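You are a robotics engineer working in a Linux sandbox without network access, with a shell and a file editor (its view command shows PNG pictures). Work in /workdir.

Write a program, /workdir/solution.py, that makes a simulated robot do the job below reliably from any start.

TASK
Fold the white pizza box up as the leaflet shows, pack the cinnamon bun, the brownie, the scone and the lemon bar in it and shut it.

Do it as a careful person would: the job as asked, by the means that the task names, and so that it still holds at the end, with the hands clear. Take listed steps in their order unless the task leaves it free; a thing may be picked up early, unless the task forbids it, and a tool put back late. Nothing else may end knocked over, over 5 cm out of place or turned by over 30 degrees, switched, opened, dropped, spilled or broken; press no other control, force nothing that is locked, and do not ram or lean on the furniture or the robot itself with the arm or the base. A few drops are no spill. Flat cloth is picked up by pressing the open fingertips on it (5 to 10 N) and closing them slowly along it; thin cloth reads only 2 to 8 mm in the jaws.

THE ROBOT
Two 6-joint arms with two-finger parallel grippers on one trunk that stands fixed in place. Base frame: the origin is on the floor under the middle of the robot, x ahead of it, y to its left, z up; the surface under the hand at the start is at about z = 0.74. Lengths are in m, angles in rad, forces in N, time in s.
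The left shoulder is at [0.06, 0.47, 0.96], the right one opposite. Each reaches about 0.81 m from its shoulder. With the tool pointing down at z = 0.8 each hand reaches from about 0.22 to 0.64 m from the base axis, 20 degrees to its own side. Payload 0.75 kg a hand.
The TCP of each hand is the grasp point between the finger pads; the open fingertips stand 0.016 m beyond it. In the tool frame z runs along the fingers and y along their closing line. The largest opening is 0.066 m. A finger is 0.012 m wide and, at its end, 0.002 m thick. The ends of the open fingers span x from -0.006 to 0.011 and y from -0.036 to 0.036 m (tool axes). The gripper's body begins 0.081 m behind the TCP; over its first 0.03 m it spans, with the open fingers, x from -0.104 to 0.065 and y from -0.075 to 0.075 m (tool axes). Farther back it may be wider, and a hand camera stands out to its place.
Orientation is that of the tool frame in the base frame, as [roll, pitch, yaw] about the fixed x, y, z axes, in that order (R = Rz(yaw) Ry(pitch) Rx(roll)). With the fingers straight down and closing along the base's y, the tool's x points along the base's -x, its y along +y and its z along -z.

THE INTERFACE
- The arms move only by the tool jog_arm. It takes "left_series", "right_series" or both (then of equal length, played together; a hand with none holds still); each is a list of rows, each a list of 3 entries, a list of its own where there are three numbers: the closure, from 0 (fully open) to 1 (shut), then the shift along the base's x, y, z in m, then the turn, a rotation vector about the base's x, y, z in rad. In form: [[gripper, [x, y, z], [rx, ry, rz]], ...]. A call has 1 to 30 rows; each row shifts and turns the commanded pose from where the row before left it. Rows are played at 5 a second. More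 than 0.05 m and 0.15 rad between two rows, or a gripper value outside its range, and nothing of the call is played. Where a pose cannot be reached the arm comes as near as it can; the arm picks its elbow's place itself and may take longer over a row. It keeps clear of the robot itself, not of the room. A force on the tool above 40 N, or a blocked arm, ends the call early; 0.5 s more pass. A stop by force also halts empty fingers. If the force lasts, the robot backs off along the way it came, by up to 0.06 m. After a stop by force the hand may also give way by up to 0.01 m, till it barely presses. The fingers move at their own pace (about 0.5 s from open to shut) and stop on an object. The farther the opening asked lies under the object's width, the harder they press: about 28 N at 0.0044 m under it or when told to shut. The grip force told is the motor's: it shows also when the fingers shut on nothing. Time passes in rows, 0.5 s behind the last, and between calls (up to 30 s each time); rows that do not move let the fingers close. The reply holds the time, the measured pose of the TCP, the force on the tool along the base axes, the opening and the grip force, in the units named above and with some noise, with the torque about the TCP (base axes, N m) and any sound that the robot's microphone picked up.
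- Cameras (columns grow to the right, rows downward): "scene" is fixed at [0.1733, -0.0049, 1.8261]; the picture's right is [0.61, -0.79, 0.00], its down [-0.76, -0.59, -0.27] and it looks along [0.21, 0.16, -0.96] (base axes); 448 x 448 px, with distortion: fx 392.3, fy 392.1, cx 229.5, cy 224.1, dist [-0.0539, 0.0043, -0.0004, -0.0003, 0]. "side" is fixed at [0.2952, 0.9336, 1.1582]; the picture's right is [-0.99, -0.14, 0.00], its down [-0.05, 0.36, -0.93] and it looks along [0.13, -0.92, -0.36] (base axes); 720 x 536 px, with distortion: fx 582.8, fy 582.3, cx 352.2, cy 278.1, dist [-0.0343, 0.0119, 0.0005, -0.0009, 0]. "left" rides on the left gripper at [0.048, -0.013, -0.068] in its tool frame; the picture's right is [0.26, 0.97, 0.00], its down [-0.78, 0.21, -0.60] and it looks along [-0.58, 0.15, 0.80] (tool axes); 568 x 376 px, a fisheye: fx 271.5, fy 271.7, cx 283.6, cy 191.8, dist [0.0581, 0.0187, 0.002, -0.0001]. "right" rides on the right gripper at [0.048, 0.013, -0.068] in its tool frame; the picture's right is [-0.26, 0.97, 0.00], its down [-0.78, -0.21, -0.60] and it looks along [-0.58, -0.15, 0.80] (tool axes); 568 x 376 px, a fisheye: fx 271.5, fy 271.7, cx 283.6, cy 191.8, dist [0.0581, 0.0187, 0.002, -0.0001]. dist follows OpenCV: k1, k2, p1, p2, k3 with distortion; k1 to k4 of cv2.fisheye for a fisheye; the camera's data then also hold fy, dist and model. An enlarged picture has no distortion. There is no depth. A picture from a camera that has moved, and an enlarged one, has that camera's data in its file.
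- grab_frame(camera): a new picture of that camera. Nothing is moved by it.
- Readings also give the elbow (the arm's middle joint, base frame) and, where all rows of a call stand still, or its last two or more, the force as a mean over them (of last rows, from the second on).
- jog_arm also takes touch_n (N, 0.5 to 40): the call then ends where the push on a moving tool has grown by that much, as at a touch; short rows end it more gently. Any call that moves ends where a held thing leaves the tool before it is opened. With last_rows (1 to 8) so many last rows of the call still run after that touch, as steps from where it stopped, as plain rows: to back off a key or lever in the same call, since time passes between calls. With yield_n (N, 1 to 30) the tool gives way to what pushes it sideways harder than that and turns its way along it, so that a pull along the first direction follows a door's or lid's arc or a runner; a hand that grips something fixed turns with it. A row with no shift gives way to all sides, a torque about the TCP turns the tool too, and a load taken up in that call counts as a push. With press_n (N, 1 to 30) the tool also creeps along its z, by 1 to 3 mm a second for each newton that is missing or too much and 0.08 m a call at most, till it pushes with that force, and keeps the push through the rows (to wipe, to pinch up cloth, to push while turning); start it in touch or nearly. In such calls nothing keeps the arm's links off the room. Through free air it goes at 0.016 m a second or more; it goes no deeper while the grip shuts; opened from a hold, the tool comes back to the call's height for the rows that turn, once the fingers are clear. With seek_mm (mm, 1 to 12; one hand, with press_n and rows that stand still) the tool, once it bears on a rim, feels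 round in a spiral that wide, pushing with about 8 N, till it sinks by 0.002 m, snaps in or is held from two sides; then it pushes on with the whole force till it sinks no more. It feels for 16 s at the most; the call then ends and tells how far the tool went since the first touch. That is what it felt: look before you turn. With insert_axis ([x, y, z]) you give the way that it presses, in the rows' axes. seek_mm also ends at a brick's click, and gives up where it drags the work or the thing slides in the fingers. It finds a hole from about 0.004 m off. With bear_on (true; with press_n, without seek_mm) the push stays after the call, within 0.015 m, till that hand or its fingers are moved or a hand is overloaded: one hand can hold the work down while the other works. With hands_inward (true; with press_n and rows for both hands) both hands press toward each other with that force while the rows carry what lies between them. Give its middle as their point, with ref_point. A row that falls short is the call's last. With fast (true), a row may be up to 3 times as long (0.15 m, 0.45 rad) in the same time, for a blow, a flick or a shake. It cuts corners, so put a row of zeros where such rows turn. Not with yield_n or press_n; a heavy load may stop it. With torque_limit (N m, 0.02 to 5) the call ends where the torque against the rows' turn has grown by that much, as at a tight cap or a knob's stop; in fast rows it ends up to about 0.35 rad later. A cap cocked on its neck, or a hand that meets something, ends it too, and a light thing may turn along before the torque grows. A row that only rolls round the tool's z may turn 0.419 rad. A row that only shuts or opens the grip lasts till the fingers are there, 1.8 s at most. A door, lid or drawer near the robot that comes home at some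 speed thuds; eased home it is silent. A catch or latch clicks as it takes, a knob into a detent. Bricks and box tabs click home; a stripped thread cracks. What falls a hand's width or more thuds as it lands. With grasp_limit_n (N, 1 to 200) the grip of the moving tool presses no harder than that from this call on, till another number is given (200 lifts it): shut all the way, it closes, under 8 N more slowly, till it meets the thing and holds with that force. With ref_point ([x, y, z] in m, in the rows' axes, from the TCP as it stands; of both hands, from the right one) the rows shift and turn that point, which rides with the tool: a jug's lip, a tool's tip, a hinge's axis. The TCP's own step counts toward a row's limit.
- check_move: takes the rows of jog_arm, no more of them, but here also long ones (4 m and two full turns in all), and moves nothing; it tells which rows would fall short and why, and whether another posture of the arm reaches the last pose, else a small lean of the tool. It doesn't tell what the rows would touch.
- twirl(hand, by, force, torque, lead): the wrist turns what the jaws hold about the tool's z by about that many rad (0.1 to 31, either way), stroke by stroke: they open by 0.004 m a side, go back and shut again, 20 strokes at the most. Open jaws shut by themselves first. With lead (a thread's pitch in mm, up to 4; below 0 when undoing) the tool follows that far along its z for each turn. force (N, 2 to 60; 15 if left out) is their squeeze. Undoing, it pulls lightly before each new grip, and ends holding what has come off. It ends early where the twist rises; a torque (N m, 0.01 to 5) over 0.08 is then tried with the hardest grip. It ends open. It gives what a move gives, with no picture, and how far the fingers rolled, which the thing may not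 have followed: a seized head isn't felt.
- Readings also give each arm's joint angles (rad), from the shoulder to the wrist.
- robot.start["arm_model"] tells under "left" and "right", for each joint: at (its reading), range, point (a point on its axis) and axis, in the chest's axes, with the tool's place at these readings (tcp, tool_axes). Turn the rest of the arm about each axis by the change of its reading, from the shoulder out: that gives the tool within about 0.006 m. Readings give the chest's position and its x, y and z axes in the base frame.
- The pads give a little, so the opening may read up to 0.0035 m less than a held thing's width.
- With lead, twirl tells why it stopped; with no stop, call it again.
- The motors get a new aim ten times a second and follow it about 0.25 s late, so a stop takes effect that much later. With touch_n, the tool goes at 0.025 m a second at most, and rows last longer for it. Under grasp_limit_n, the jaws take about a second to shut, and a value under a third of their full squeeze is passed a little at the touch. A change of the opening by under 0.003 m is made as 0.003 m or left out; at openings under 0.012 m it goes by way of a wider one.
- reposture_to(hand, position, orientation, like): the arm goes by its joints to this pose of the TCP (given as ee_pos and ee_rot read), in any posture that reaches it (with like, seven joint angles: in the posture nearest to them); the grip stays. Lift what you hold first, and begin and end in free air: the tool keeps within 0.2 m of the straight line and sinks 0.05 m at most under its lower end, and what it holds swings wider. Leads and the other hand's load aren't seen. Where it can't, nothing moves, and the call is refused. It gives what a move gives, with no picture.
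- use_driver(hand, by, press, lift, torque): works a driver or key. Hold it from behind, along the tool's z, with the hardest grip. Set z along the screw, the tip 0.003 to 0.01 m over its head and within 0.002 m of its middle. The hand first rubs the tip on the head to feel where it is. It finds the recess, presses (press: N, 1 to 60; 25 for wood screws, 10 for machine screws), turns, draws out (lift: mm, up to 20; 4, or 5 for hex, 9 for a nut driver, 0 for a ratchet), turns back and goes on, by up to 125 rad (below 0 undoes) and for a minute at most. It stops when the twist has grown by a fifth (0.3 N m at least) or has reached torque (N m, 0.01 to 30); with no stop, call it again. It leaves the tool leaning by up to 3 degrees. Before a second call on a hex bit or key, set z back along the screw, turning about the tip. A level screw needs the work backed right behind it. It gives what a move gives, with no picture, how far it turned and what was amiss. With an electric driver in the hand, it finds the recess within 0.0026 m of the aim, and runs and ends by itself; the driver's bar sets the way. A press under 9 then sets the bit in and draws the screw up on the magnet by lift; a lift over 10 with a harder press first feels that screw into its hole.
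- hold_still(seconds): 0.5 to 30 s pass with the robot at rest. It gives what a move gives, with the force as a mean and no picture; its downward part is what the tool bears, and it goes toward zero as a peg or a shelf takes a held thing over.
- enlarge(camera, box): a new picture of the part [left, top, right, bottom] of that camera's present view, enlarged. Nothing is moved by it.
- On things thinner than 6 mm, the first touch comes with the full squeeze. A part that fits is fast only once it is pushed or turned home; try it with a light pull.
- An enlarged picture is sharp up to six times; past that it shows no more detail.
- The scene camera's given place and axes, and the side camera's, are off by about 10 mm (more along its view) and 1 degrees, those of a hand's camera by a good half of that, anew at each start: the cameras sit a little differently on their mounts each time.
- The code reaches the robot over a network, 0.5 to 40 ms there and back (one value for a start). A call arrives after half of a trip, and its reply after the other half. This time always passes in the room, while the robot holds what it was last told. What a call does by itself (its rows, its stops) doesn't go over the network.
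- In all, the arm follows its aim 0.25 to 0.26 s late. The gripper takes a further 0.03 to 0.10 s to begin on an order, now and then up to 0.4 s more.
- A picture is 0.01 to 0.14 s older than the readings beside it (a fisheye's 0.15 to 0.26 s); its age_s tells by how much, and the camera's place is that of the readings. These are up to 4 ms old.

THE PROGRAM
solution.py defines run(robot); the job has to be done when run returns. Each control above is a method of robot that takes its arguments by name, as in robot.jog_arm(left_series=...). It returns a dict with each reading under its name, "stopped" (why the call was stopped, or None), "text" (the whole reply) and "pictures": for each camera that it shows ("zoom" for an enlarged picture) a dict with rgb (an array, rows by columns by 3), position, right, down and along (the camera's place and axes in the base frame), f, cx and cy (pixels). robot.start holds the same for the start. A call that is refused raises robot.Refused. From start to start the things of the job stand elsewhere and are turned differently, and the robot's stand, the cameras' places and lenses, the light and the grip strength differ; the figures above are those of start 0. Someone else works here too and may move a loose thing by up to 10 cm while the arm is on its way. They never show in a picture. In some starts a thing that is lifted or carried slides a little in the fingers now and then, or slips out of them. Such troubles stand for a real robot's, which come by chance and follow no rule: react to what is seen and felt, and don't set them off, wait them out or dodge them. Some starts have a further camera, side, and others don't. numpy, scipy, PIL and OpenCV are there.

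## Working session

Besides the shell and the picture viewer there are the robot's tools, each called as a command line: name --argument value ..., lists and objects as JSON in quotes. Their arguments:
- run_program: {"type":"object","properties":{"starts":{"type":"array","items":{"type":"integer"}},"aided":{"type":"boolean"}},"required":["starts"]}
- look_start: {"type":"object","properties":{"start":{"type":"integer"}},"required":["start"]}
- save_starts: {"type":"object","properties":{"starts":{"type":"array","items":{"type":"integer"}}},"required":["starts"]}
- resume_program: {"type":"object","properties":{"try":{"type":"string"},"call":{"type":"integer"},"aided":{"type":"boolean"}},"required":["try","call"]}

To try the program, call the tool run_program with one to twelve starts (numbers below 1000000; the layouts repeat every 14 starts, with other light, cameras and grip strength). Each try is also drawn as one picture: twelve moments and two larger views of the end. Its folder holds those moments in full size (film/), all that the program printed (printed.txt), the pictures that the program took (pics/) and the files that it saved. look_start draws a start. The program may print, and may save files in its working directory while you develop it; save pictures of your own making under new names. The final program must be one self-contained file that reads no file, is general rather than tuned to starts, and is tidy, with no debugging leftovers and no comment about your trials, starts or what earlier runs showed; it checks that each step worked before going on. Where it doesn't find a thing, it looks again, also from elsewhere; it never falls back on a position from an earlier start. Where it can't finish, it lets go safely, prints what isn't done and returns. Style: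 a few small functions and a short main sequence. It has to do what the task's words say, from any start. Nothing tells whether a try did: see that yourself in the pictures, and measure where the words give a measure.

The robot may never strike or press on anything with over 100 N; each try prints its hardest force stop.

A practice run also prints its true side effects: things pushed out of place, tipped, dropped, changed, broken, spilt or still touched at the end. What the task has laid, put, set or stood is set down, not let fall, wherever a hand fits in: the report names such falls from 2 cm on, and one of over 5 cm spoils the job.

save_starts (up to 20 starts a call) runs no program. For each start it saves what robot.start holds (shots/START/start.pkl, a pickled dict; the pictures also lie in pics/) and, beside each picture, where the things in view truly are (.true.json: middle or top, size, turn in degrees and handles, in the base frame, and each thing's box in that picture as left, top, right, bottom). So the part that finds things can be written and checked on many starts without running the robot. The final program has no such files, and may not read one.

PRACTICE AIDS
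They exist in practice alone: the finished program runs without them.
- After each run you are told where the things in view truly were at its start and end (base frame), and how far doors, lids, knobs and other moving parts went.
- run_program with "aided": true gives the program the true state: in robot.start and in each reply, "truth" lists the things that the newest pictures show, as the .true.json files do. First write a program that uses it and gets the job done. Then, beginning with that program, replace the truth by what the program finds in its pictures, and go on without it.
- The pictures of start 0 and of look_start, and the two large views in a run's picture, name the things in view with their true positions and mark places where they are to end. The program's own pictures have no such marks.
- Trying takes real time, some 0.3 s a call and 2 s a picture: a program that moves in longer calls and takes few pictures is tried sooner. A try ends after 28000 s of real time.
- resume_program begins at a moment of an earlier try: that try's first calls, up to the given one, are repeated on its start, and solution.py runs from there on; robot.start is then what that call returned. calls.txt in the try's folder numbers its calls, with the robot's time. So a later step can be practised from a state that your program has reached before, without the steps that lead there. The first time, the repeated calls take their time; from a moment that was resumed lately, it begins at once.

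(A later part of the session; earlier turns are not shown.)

View /workdir/tmp/m.png

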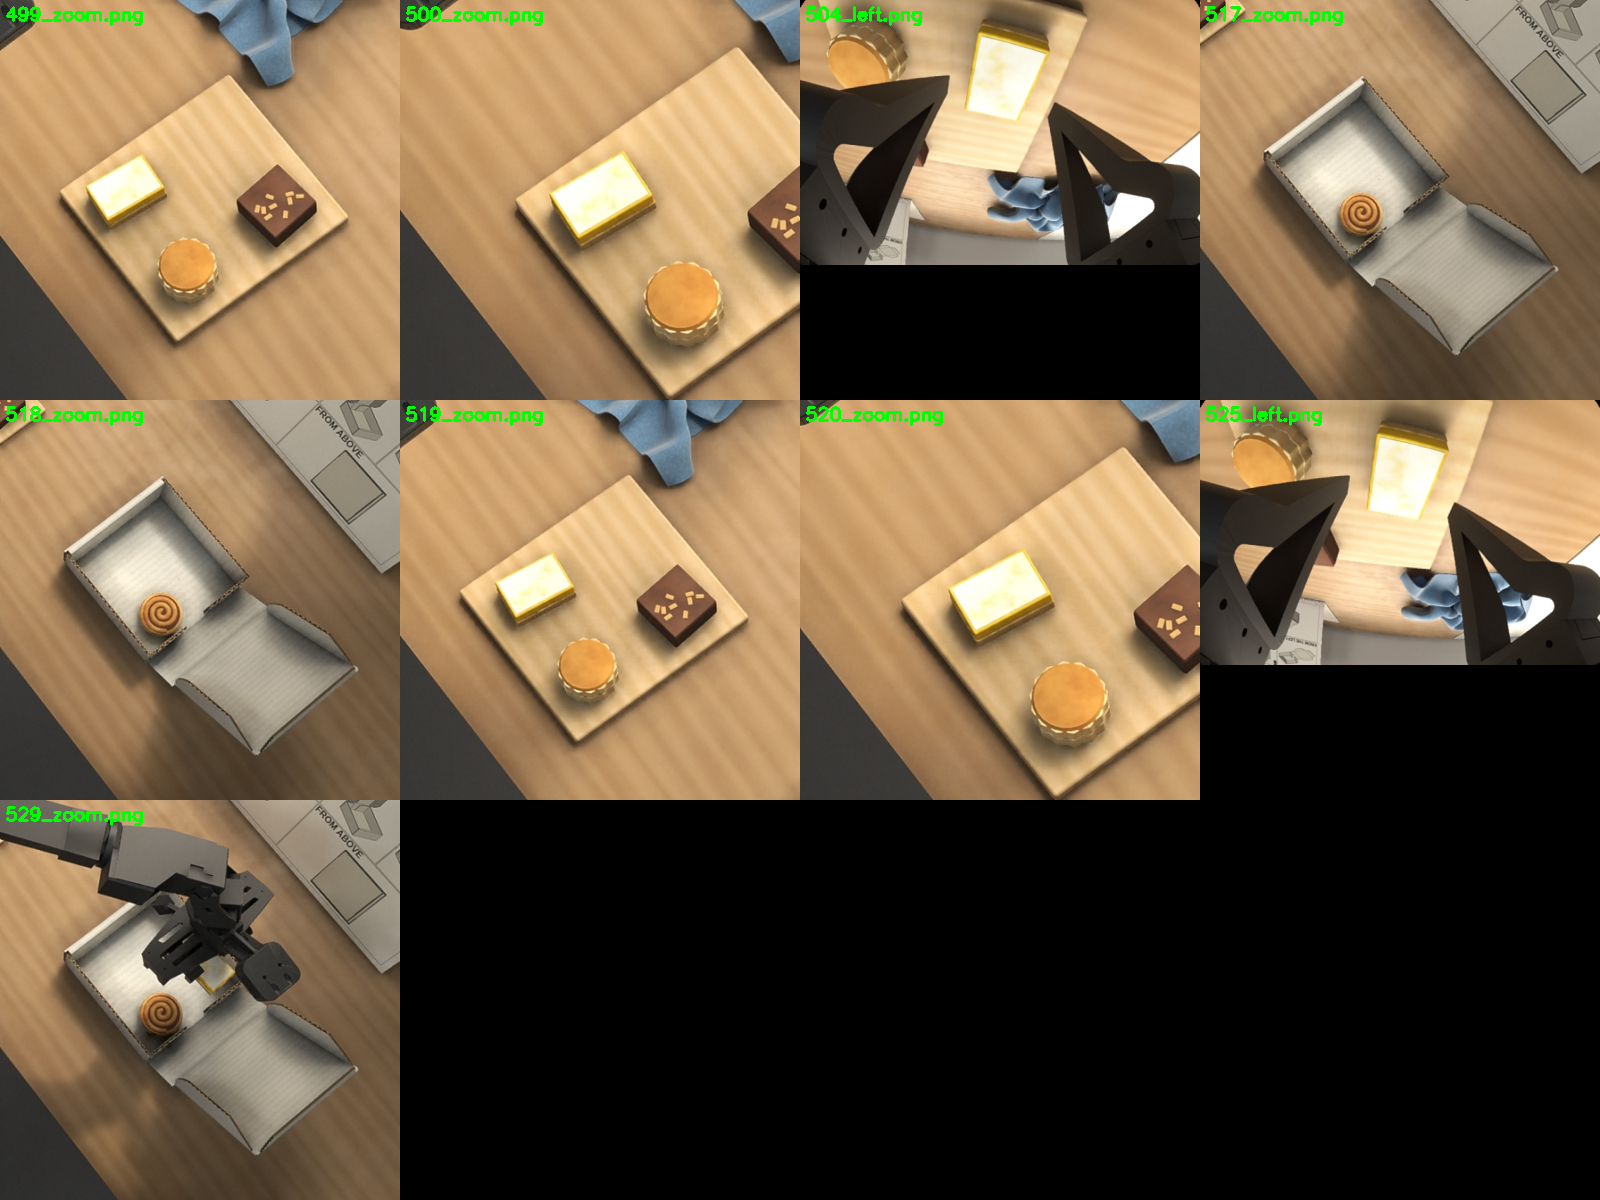

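View /workdir/tmp/m0.png

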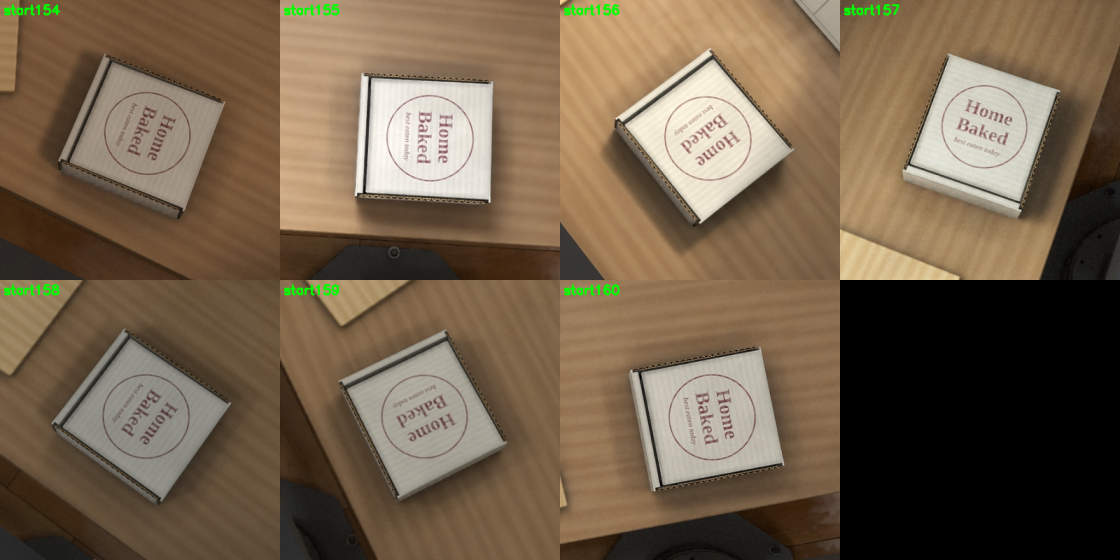

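run_program --starts '[161,162,163,164,165,166,167]'

```text
start 161: the program ran to its end; ended at 965 s after 498 calls; force stops 0; side effects: none; picture: runs/078_start161/film.png
truly, at the start (base frame, m): white pizza box middle [0.447, -0.067, 0.741], turned 160.0 degrees; cinnamon bun middle [0.484, 0.341, 0.762], turned 87.0 degrees; white pizza box inside top [0.446, -0.068, 0.743], turned 160.0 degrees; brownie middle [0.478, 0.252, 0.761], turned 93.0 degrees; scone middle [0.386, 0.256, 0.763], turned 107.0 degrees; lemon bar middle [0.391, 0.344, 0.76], turned 172.0 degrees; white pizza box right side middle [0.351, -0.032, 0.741], turned to -0.0 degrees (shut 90.0, open 0.0); white pizza box right front ear middle [0.388, 0.069, 0.741], turned to -0.0 degrees (shut 90.0, open 0.0); white pizza box right back ear middle [0.314, -0.132, 0.741], turned to 0.0 degrees (shut 90.0, open 0.0); white pizza box front wall middle [0.484, 0.034, 0.741], turned to -0.0 degrees (shut 90.0, open 0.0); white pizza box back wall middle [0.41, -0.168, 0.741], turned to -0.0 degrees (shut 90.0, open 0.0); white pizza box wall top middle [0.494, 0.061, 0.741], turned to -0.0 degrees (shut 90.0, open 0.0); white pizza box inner wall middle [0.504, 0.088, 0.741], turned to 0.0 degrees (shut 90.0, open 0.0); bun board middle [0.435, 0.298, 0.745], turned -93.0 degrees; white pizza box left side middle [0.543, -0.102, 0.741], turned to -0.0 degrees (shut 90.0, open 0.0); white pizza box right lid wing middle [0.287, -0.235, 0.741], turned to 0.0 degrees (shut 90.0, open 0.0)
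truly, at the end (base frame, m): white pizza box middle [0.376, 0.02, 0.741], turned -177.0 degrees; cinnamon bun middle [0.351, -0.026, 0.755], turned 18.0 degrees; white pizza box inside top [0.376, 0.018, 0.743], turned -177.0 degrees; brownie middle [0.339, 0.039, 0.754], turned 4.0 degrees; scone middle [0.398, 0.046, 0.757], turned 53.0 degrees; lemon bar middle [0.407, -0.019, 0.753], turned 92.0 degrees; bun board middle [0.435, 0.298, 0.745], turned -93.0 degrees; white pizza box wall top middle [0.372, 0.098, 0.793], turned to 83.5 degrees (shut 90.0, open 0.0)
truly, parts that move: white pizza box right side turns from 90 (shut) to 0 (open) degrees: -0 at the start, -0 to 152.2 on the way, 89.6 at the end; white pizza box right front ear turns from 90 (shut) to 0 (open) degrees: -0 at the start, -49.6 to 156 on the way, 89.6 at the end; white pizza box right back ear turns from 90 (shut) to 0 (open) degrees: 0 at the start, -49.6 to 153.8 on the way, 89.7 at the end; white pizza box front wall turns from 90 (shut) to 0 (open) degrees: -0 at the start, -0 to 90.7 on the way, 89.5 at the end; white pizza box back wall turns from 90 (shut) to 0 (open) degrees: -0 at the start, -1.9 to 90.5 on the way, 87.7 at the end; white pizza box wall top turns from 90 (shut) to 0 (open) degrees: -0 at the start, -0.2 to 96.9 on the way, 83.5 at the end; white pizza box inner wall turns from 90 (shut) to 0 (open) degrees: 0 at the start, 0 to 110.3 on the way, 97 at the end; white pizza box left side turns from 90 (shut) to 0 (open) degrees: -0 at the start, -0 to 156.6 on the way, 90.4 at the end
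Could not pack the lemon bar: the lemon bar is not under the hand.
The box is folded, packed and shut.

start 162: the program ran to its end; ended at 1029 s after 543 calls; force stops 0; side effects: none; picture: runs/078_start162/film.png
truly, at the start (base frame, m): white pizza box middle [0.35, -0.124, 0.741], turned 142.0 degrees; cinnamon bun middle [0.597, 0.025, 0.762], turned -32.0 degrees; white pizza box inside top [0.349, -0.125, 0.743], turned 142.0 degrees; brownie middle [0.522, 0.074, 0.761], turned -26.0 degrees; scone middle [0.57, 0.152, 0.763], turned -12.0 degrees; lemon bar middle [0.645, 0.104, 0.76], turned 53.0 degrees; white pizza box right front ear middle [0.337, 0.024, 0.741], turned to -0.0 degrees (shut 90.0, open 0.0); white pizza box back wall middle [0.283, -0.208, 0.741], turned to -0.0 degrees (shut 90.0, open 0.0); white pizza box left back ear middle [0.363, -0.271, 0.741], turned to 0.0 degrees (shut 90.0, open 0.0); white pizza box left side middle [0.43, -0.187, 0.741], turned to -0.0 degrees (shut 90.0, open 0.0); white pizza box right back ear middle [0.204, -0.144, 0.741], turned to 0.0 degrees (shut 90.0, open 0.0); white pizza box right side middle [0.27, -0.06, 0.741], turned to -0.0 degrees (shut 90.0, open 0.0); white pizza box inner wall middle [0.452, 0.005, 0.741], turned to 0.0 degrees (shut 90.0, open 0.0); white pizza box wall top middle [0.435, -0.017, 0.741], turned to -0.0 degrees (shut 90.0, open 0.0); white pizza box lid middle [0.22, -0.288, 0.741], turned to 0.0 degrees (shut 90.0, open 0.0); white pizza box front wall middle [0.417, -0.04, 0.741], turned to -0.0 degrees (shut 90.0, open 0.0)
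truly, at the end (base frame, m): white pizza box middle [0.396, -0.012, 0.741], turned -174.0 degrees; cinnamon bun middle [0.377, -0.058, 0.755], turned -92.0 degrees; white pizza box inside top [0.396, -0.013, 0.743], turned -174.0 degrees; brownie middle [0.36, 0.006, 0.754], turned -81.0 degrees; scone middle [0.419, 0.016, 0.757], turned -80.0 degrees; lemon bar middle [0.428, -0.045, 0.753], turned 96.0 degrees; box leaflet middle [0.628, -0.459, 0.873], turned -148.0 degrees
truly, parts that move: white pizza box right front ear turns from 90 (shut) to 0 (open) degrees: -0 at the start, -48.3 to 155.2 on the way, 89.6 at the end; white pizza box back wall turns from 90 (shut) to 0 (open) degrees: -0 at the start, -2 to 90.5 on the way, 87.7 at the end; white pizza box left back ear turns from 90 (shut) to 0 (open) degrees: 0 at the start, -63.9 to 154.2 on the way, 89.5 at the end; white pizza box left side turns from 90 (shut) to 0 (open) degrees: -0 at the start, -0 to 156.8 on the way, 90.1 at the end; white pizza box right back ear turns from 90 (shut) to 0 (open) degrees: 0 at the start, -48.3 to 155.7 on the way, 89.5 at the end; white pizza box right side turns from 90 (shut) to 0 (open) degrees: -0 at the start, -0 to 151.8 on the way, 89.6 at the end; white pizza box inner wall turns from 90 (shut) to 0 (open) degrees: 0 at the start, 0 to 110 on the way, 96.7 at the end; white pizza box wall top turns from 90 (shut) to 0 (open) degrees: -0 at the start, -0.2 to 97.4 on the way, 83.7 at the end
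The box is folded, packed and shut.

start 163: the program ran to its end; ended at 1003 s after 528 calls; force stops 0; side effects: none; picture: runs/078_start163/film.png
truly, at the start (base frame, m): white pizza box middle [0.325, -0.183, 0.741], turned 167.0 degrees; cinnamon bun middle [0.576, 0.044, 0.762], turned -36.0 degrees; white pizza box inside top [0.325, -0.185, 0.743], turned 167.0 degrees; brownie middle [0.506, 0.098, 0.761], turned -30.0 degrees; scone middle [0.559, 0.173, 0.763], turned -16.0 degrees; lemon bar middle [0.631, 0.12, 0.76], turned 49.0 degrees; white pizza box inner wall middle [0.363, -0.023, 0.741], turned to 0.0 degrees (shut 90.0, open 0.0); white pizza box wall top middle [0.356, -0.05, 0.741], turned to -0.0 degrees (shut 90.0, open 0.0); white pizza box front wall middle [0.35, -0.078, 0.741], turned to -0.0 degrees (shut 90.0, open 0.0); white pizza box right front ear middle [0.25, -0.055, 0.741], turned to -0.0 degrees (shut 90.0, open 0.0); white pizza box right side middle [0.226, -0.16, 0.741], turned to -0.0 degrees (shut 90.0, open 0.0); white pizza box left front ear middle [0.449, -0.101, 0.741], turned to -0.0 degrees (shut 90.0, open 0.0); white pizza box left side middle [0.425, -0.206, 0.741], turned to -0.0 degrees (shut 90.0, open 0.0); bun board middle [0.568, 0.109, 0.745], turned 144.0 degrees; white pizza box back wall middle [0.301, -0.287, 0.741], turned to -0.0 degrees (shut 90.0, open 0.0); white pizza box right back ear middle [0.202, -0.264, 0.741], turned to 0.0 degrees (shut 90.0, open 0.0)
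truly, at the end (base frame, m): white pizza box middle [0.383, -0.034, 0.741], turned -180.0 degrees; cinnamon bun middle [0.359, -0.083, 0.755], turned -90.0 degrees; white pizza box inside top [0.383, -0.036, 0.743], turned -180.0 degrees; brownie middle [0.349, -0.013, 0.754], turned -89.0 degrees; scone middle [0.408, -0.008, 0.757], turned -76.0 degrees; lemon bar middle [0.417, -0.068, 0.753], turned 87.0 degrees; box leaflet middle [0.604, -0.434, 0.873], turned -122.0 degrees; white pizza box right back ear middle [0.335, -0.113, 0.767], turned to 89.5 degrees (shut 90.0, open 0.0)
truly, parts that move: white pizza box inner wall turns from 90 (shut) to 0 (open) degrees: 0 at the start, -0.2 to 110.5 on the way, 98.3 at the end; white pizza box wall top turns from 90 (shut) to 0 (open) degrees: -0 at the start, -0.4 to 97.5 on the way, 82.1 at the end; white pizza box front wall turns from 90 (shut) to 0 (open) degrees: -0 at the start, -0.1 to 90.7 on the way, 89.6 at the end; white pizza box right front ear turns from 90 (shut) to 0 (open) degrees: -0 at the start, -55 to 154.3 on the way, 89.6 at the end; white pizza box right side turns from 90 (shut) to 0 (open) degrees: -0 at the start, -0 to 153.7 on the way, 89.8 at the end; white pizza box left front ear turns from 90 (shut) to 0 (open) degrees: -0 at the start, -69.8 to 155.6 on the way, 89.6 at the end; white pizza box left side turns from 90 (shut) to 0 (open) degrees: -0 at the start, -0 to 158.4 on the way, 90.3 at the end; white pizza box back wall turns from 90 (shut) to 0 (open) degrees: -0 at the start, -2.1 to 90.5 on the way, 87.6 at the end
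The box is folded, packed and shut.

start 164: the program ran to its end; ended at 1186 s after 675 calls; force stops 0; side effects: none; picture: runs/078_start164/film.png
truly, at the start (base frame, m): white pizza box middle [0.37, -0.252, 0.741], turned 115.0 degrees; cinnamon bun middle [0.512, -0.048, 0.762], turned -34.0 degrees; white pizza box inside top [0.368, -0.252, 0.743], turned 115.0 degrees; brownie middle [0.44, 0.003, 0.761], turned -28.0 degrees; scone middle [0.49, 0.08, 0.763], turned -14.0 degrees; lemon bar middle [0.563, 0.03, 0.76], turned 51.0 degrees; white pizza box right side middle [0.326, -0.159, 0.741], turned to -0.0 degrees (shut 90.0, open 0.0); white pizza box back wall middle [0.272, -0.297, 0.741], turned to -0.0 degrees (shut 90.0, open 0.0); white pizza box front wall middle [0.467, -0.206, 0.741], turned to -0.0 degrees (shut 90.0, open 0.0); white pizza box right back ear middle [0.23, -0.204, 0.741], turned to 0.0 degrees (shut 90.0, open 0.0); white pizza box right front ear middle [0.424, -0.114, 0.741], turned to -0.0 degrees (shut 90.0, open 0.0); white pizza box left side middle [0.413, -0.344, 0.741], turned to -0.0 degrees (shut 90.0, open 0.0); bun board middle [0.501, 0.016, 0.745], turned 146.0 degrees; white pizza box wall top middle [0.493, -0.194, 0.741], turned to -0.0 degrees (shut 90.0, open 0.0); white pizza box inner wall middle [0.519, -0.182, 0.741], turned to 0.0 degrees (shut 90.0, open 0.0); white pizza box left back ear middle [0.316, -0.389, 0.741], turned to 0.0 degrees (shut 90.0, open 0.0)
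truly, at the end (base frame, m): white pizza box middle [0.387, -0.159, 0.741], turned 180.0 degrees; cinnamon bun middle [0.356, -0.2, 0.755], turned -89.0 degrees; white pizza box inside top [0.387, -0.161, 0.743], turned 180.0 degrees; brownie middle [0.351, -0.123, 0.754], turned -92.0 degrees; scone middle [0.417, -0.125, 0.757], turned -73.0 degrees; lemon bar middle [0.421, -0.189, 0.753], turned 91.0 degrees; box leaflet middle [0.532, -0.488, 0.873], turned -137.0 degrees; white pizza box right back ear middle [0.338, -0.237, 0.767], turned to 89.5 degrees (shut 90.0, open 0.0); white pizza box back wall middle [0.386, -0.242, 0.767], turned to 87.7 degrees (shut 90.0, open 0.0); white pizza box left back ear middle [0.435, -0.238, 0.767], turned to 89.5 degrees (shut 90.0, open 0.0); white pizza box right lid wing middle [0.315, -0.164, 0.769], turned to 91.2 degrees (shut 90.0, open 0.0); white pizza box right side middle [0.31, -0.159, 0.767], turned to 89.7 degrees (shut 90.0, open 0.0); white pizza box lid middle [0.387, -0.166, 0.789], turned to 94.7 degrees (shut 90.0, open 0.0)
truly, parts that move: white pizza box right side turns from 90 (shut) to 0 (open) degrees: -0 at the start, -0 to 154.7 on the way, 89.7 at the end; white pizza box back wall turns from 90 (shut) to 0 (open) degrees: -0 at the start, -2 to 90.5 on the way, 87.7 at the end; white pizza box front wall turns from 90 (shut) to 0 (open) degrees: -0 at the start, -0.1 to 91.6 on the way, 89.5 at the end; white pizza box right back ear turns from 90 (shut) to 0 (open) degrees: 0 at the start, -58.2 to 155.3 on the way, 89.5 at the end; white pizza box right front ear turns from 90 (shut) to 0 (open) degrees: -0 at the start, -58.2 to 155.4 on the way, 89.6 at the end; white pizza box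 left side turns from 90 (shut) to 0 (open) degrees: -0 at the start, -0 to 148.3 on the way, 89.7 at the end; white pizza box wall top turns from 90 (shut) to 0 (open) degrees: -0 at the start, -0.2 to 97.6 on the way, 82.4 at the end; white pizza box inner wall turns from 90 (shut) to 0 (open) degrees: 0 at the start, 0 to 110 on the way, 96.8 at the end
Could not put the board back: the fingers have slipped onto the board.
The box is folded, packed and shut.

start 165: the program ran to its end; ended at 927 s after 476 calls; force stops 0; side effects: none; picture: runs/078_start165/film.png
truly, at the start (base frame, m): white pizza box middle [0.386, -0.029, 0.741], turned 171.0 degrees; cinnamon bun middle [0.267, 0.449, 0.762], turned -171.0 degrees; white pizza box inside top [0.386, -0.03, 0.743], turned 171.0 degrees; brownie middle [0.355, 0.46, 0.761], turned -165.0 degrees; scone middle [0.37, 0.37, 0.763], turned -151.0 degrees; lemon bar middle [0.282, 0.357, 0.76], turned -86.0 degrees; white pizza box right front ear middle [0.302, 0.093, 0.741], turned to -0.0 degrees (shut 90.0, open 0.0); white pizza box right side middle [0.285, -0.013, 0.741], turned to -0.0 degrees (shut 90.0, open 0.0); white pizza box front wall middle [0.403, 0.077, 0.741], turned to -0.0 degrees (shut 90.0, open 0.0); white pizza box wall top middle [0.407, 0.106, 0.741], turned to -0.0 degrees (shut 90.0, open 0.0); white pizza box inner wall middle [0.411, 0.134, 0.741], turned to 0.0 degrees (shut 90.0, open 0.0); bun board middle [0.318, 0.409, 0.745], turned 9.0 degrees; white pizza box right back ear middle [0.269, -0.118, 0.741], turned to 0.0 degrees (shut 90.0, open 0.0); white pizza box back wall middle [0.369, -0.135, 0.741], turned to -0.0 degrees (shut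 90.0, open 0.0); white pizza box left front ear middle [0.503, 0.062, 0.741], turned to -0.0 degrees (shut 90.0, open 0.0); white pizza box left side middle [0.487, -0.044, 0.741], turned to -0.0 degrees (shut 90.0, open 0.0)
truly, at the end (base frame, m): white pizza box middle [0.382, 0.021, 0.741], turned -180.0 degrees; cinnamon bun middle [0.357, -0.023, 0.755], turned 54.0 degrees; white pizza box inside top [0.382, 0.02, 0.743], turned -180.0 degrees; brownie middle [0.348, 0.046, 0.754], turned 92.0 degrees; scone middle [0.41, 0.047, 0.757], turned 135.0 degrees; lemon bar middle [0.416, -0.016, 0.753], turned -90.0 degrees; bun board middle [0.318, 0.409, 0.745], turned 9.0 degrees; towel middle [0.518, 0.535, 0.756], its own corners [[0.572, 0.636, 0.745], [0.435, 0.614, 0.742], [0.442, 0.417, 0.743], [0.594, 0.466, 0.741]], 26% lying open
truly, parts that move: white pizza box right front ear turns from 90 (shut) to 0 (open) degrees: -0 at the start, -47.8 to 156.1 on the way, 89.6 at the end; white pizza box right side turns from 90 (shut) to 0 (open) degrees: -0 at the start, -0 to 151.7 on the way, 89.6 at the end; white pizza box front wall turns from 90 (shut) to 0 (open) degrees: -0 at the start, -0 to 91.1 on the way, 89.5 at the end; white pizza box wall top turns from 90 (shut) to 0 (open) degrees: -0 at the start, -0.1 to 97.2 on the way, 83.7 at the end; white pizza box inner wall turns from 90 (shut) to 0 (open) degrees: 0 at the start, 0 to 109.9 on the way, 96.7 at the end; white pizza box right back ear turns from 90 (shut) to 0 (open) degrees: 0 at the start, -47.8 to 154.4 on the way, 89.7 at the end; white pizza box back wall turns from 90 (shut) to 0 (open) degrees: -0 at the start, -1.8 to 90.5 on the way, 87.7 at the end; white pizza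 box left front ear turns from 90 (shut) to 0 (open) degrees: -0 at the start, -36.7 to 154.1 on the way, 89.6 at the end
The box is folded, packed and shut.

start 166: the program ran to its end; ended at 1050 s after 561 calls; force stops 0; side effects: none; picture: runs/078_start166/film.png
truly, at the start (base frame, m): white pizza box middle [0.332, -0.161, 0.741], turned 153.0 degrees; cinnamon bun middle [0.471, 0.129, 0.762], turned -150.0 degrees; white pizza box inside top [0.331, -0.163, 0.743], turned 153.0 degrees; brownie middle [0.549, 0.172, 0.761], turned -144.0 degrees; scone middle [0.596, 0.092, 0.763], turned -130.0 degrees; lemon bar middle [0.518, 0.049, 0.76], turned -65.0 degrees; white pizza box right side middle [0.241, -0.115, 0.741], turned to -0.0 degrees (shut 90.0, open 0.0); white pizza box back wall middle [0.283, -0.257, 0.741], turned to -0.0 degrees (shut 90.0, open 0.0); white pizza box front wall middle [0.38, -0.065, 0.741], turned to -0.0 degrees (shut 90.0, open 0.0); white pizza box left side middle [0.423, -0.207, 0.741], turned to -0.0 degrees (shut 90.0, open 0.0); white pizza box right back ear middle [0.192, -0.21, 0.741], turned to 0.0 degrees (shut 90.0, open 0.0); white pizza box wall top middle [0.393, -0.04, 0.741], turned to -0.0 degrees (shut 90.0, open 0.0); white pizza box right front ear middle [0.289, -0.019, 0.741], turned to -0.0 degrees (shut 90.0, open 0.0); white pizza box left back ear middle [0.374, -0.302, 0.741], turned to 0.0 degrees (shut 90.0, open 0.0); white pizza box left front ear middle [0.471, -0.111, 0.741], turned to -0.0 degrees (shut 90.0, open 0.0); white pizza box inner wall middle [0.406, -0.014, 0.741], turned to 0.0 degrees (shut 90.0, open 0.0)
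truly, at the end (base frame, m): white pizza box middle [0.374, -0.038, 0.741], turned -175.0 degrees; cinnamon bun middle [0.353, -0.081, 0.755], turned 140.0 degrees; white pizza box inside top [0.374, -0.039, 0.743], turned -175.0 degrees; brownie middle [0.339, -0.02, 0.754], turned -172.0 degrees; scone middle [0.398, -0.01, 0.757], turned -179.0 degrees; lemon bar middle [0.408, -0.07, 0.753], turned -83.0 degrees; white pizza box right back ear middle [0.333, -0.12, 0.767], turned to 89.5 degrees (shut 90.0, open 0.0)
truly, parts that move: white pizza box right side turns from 90 (shut) to 0 (open) degrees: -0 at the start, -0 to 154.4 on the way, 89.8 at the end; white pizza box back wall turns from 90 (shut) to 0 (open) degrees: -0 at the start, -2 to 90.5 on the way, 87.7 at the end; white pizza box front wall turns from 90 (shut) to 0 (open) degrees: -0 at the start, -0 to 90.7 on the way, 89.5 at the end; white pizza box left side turns from 90 (shut) to 0 (open) degrees: -0 at the start, -0 to 158.6 on the way, 89.7 at the end; white pizza box right back ear turns from 90 (shut) to 0 (open) degrees: 0 at the start, -57.5 to 156.8 on the way, 89.5 at the end; white pizza box wall top turns from 90 (shut) to 0 (open) degrees: -0 at the start, -0.1 to 97.1 on the way, 83.8 at the end; white pizza box right front ear turns from 90 (shut) to 0 (open) degrees: -0 at the start, -57.5 to 155.3 on the way, 89.6 at the end; white pizza box left back ear turns from 90 (shut) to 0 (open) degrees: 0 at the start, -70.4 to 156.4 on the way, 89.5 at the end
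Could not pack the cinnamon bun: the cinnamon bun is not under the hand.
The box is folded, packed and shut.

start 167: the program ran to its end; ended at 736 s after 357 calls; force stops 0; side effects: none; picture: runs/078_start167/film.png
truly, at the start (base frame, m): white pizza box middle [0.459, 0.002, 0.741], turned -176.0 degrees; cinnamon bun middle [0.468, 0.335, 0.762], turned 66.0 degrees; white pizza box inside top [0.459, 0.001, 0.743], turned -176.0 degrees; brownie middle [0.431, 0.254, 0.761], turned 72.0 degrees; scone middle [0.346, 0.289, 0.763], turned 86.0 degrees; lemon bar middle [0.382, 0.371, 0.76], turned 151.0 degrees; white pizza box right side middle [0.357, -0.005, 0.741], turned to -0.0 degrees (shut 90.0, open 0.0); white pizza box right back ear middle [0.364, -0.111, 0.741], turned to 0.0 degrees (shut 90.0, open 0.0); white pizza box right front ear middle [0.35, 0.103, 0.741], turned to -0.0 degrees (shut 90.0, open 0.0); white pizza box back wall middle [0.466, -0.105, 0.741], turned to -0.0 degrees (shut 90.0, open 0.0); white pizza box front wall middle [0.451, 0.109, 0.741], turned to -0.0 degrees (shut 90.0, open 0.0); white pizza box wall top middle [0.449, 0.138, 0.741], turned to -0.0 degrees (shut 90.0, open 0.0); white pizza box right lid wing middle [0.382, -0.216, 0.741], turned to 0.0 degrees (shut 90.0, open 0.0); white pizza box inner wall middle [0.447, 0.167, 0.741], turned to 0.0 degrees (shut 90.0, open 0.0); bun board middle [0.407, 0.312, 0.745], turned -114.0 degrees; white pizza box lid middle [0.473, -0.206, 0.741], turned to 0.0 degrees (shut 90.0, open 0.0)
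truly, at the end (base frame, m): white pizza box middle [0.402, -0.063, 0.742], turned 177.0 degrees; cinnamon bun middle [0.468, 0.335, 0.762], turned 66.0 degrees; white pizza box inside top [0.402, -0.064, 0.743], turned 177.0 degrees; brownie middle [0.431, 0.254, 0.761], turned 72.0 degrees; scone middle [0.346, 0.289, 0.763], turned 86.0 degrees; lemon bar middle [0.382, 0.371, 0.76], turned 151.0 degrees; white pizza box lid flap middle [0.387, -0.344, 0.83], turned to 1.0 degrees (shut 90.0, open 0.0); white pizza box right lid wing middle [0.3, -0.259, 0.782], turned to 0.0 degrees (shut 90.0, open 0.0); white pizza box lid middle [0.391, -0.261, 0.781], turned to 30.6 degrees (shut 90.0, open 0.0); bun board middle [0.407, 0.312, 0.745], turned -114.0 degrees; white pizza box left lid wing middle [0.483, -0.268, 0.783], turned to 1.2 degrees (shut 90.0, open 0.0); white pizza box right back ear middle [0.335, -0.161, 0.767], turned to 33.6 degrees (shut 90.0, open 0.0); white pizza box back wall middle [0.396, -0.17, 0.742], turned to -0.1 degrees (shut 90.0, open 0.0)
truly, parts that move: white pizza box right side turns from 90 (shut) to 0 (open) degrees: -0 at the start, -0 to 149.8 on the way, 89.3 at the end; white pizza box right back ear turns from 90 (shut) to 0 (open) degrees: 0 at the start, -40.3 to 153.9 on the way, 33.6 at the end; white pizza box right front ear turns from 90 (shut) to 0 (open) degrees: -0 at the start, -40.4 to 156.8 on the way, 89.6 at the end; white pizza box back wall turns from 90 (shut) to 0 (open) degrees: -0 at the start, -1.9 to 10.5 on the way, -0.1 at the end; white pizza box front wall turns from 90 (shut) to 0 (open) degrees: -0 at the start, -0.1 to 91.2 on the way, 89.5 at the end; white pizza box wall top turns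 from 90 (shut) to 0 (open) degrees: -0 at the start, -0.3 to 97.2 on the way, 81.6 at the end; white pizza box right lid wing turns from 90 (shut) to 0 (open) degrees: 0 at the start, 0 to 0 on the way, 0 at the end; white pizza box inner wall turns from 90 (shut) to 0 (open) degrees: 0 at the start, 0 to 110.7 on the way, 97.5 at the end
Could not raise the front wall yet.
Could not raise the back wall yet.
Could not raise the back wall yet.
Could not raise the back wall yet.
Could not raise the back wall yet.
Could not raise the back wall yet.
Not done: raise the back wall; turn the far wing in; turn the near wing in; turn the flap in; crease the far wing; crease the near wing; stand the lid up; pack the cinnamon bun; pack the lemon bar; pack the brownie; pack the scone; shut the lid; put the board back
```

```bash
cd /workdir && ls runs/078_start167/pics | grep png | tail -42 | tr '\n' ' '; n=$(ls runs/078_start167/pics | grep png | tail -40 | head -1 | cut -d_ -f1); echo; echo $n
```

```text
109_zoom.png 113_zoom.png 114_scene.png 115_zoom.png 117_zoom.png 126_zoom.png 129_zoom.png 136_zoom.png 147_zoom.png 150_zoom.png 160_zoom.png 171_zoom.png 174_zoom.png 190_zoom.png 192_zoom.png 209_zoom.png 211_zoom.png 218_zoom.png 220_zoom.png 226_zoom.png 228_zoom.png 244_zoom.png 246_zoom.png 261_zoom.png 264_zoom.png 272_zoom.png 275_zoom.png 281_zoom.png 284_zoom.png 292_zoom.png 294_zoom.png 301_zoom.png 303_zoom.png 319_zoom.png 334_zoom.png 336_zoom.png 349_zoom.png 360_zoom.png 363_zoom.png 374_zoom.png 385_zoom.png 396_zoom.png 
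114
```

```bash
cd /workdir; ls runs/078_start167; cat runs/078_start167/printed.txt | tail -40; ls runs/078_start167/pics | wc -l; cat tmp/seq.py
```

```text
calls.txt
film
film.png
pics
printed.txt
solution.py
Could not raise the front wall yet.
Could not raise the back wall yet.
Could not raise the back wall yet.
Could not raise the back wall yet.
Could not raise the back wall yet.
Could not raise the back wall yet.
Not done: raise the back wall; turn the far wing in; turn the near wing in; turn the flap in; crease the far wing; crease the near wing; stand the lid up; pack the cinnamon bun; pack the lemon bar; pack the brownie; pack the scone; shut the lid; put the board back
146
import cv2,glob,numpy as np,os,sys
d='/workdir/runs/%s/pics/'%sys.argv[1]; a,b=map(int,sys.argv[2:4]); W=int(sys.argv[4]) if len(sys.argv)>4 else 400; n=1600//W
fs=[f for f in sorted(glob.glob(d+'*.png')) if a<=int(os.path.basename(f).split('_')[0])<=b]
ims=[]
for f in fs:
    im=cv2.imread(f); s=W/max(im.shape[:2]); im=cv2.resize(im,None,fx=s,fy=s,interpolation=cv2.INTER_AREA)
    c=np.zeros((W,W,3),'u1'); c[:im.shape[0],:im.shape[1]]=im; cv2.putText(c,os.path.basename(f),(5,20),0,0.6,(0,255,0),2); ims.append(c)
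while len(ims)%n: ims.append(ims[0]*0)
cv2.imwrite('/workdir/tmp/m.png',np.vstack([np.hstack(ims[k:k+n]) for k in range(0,len(ims),n)]))
```

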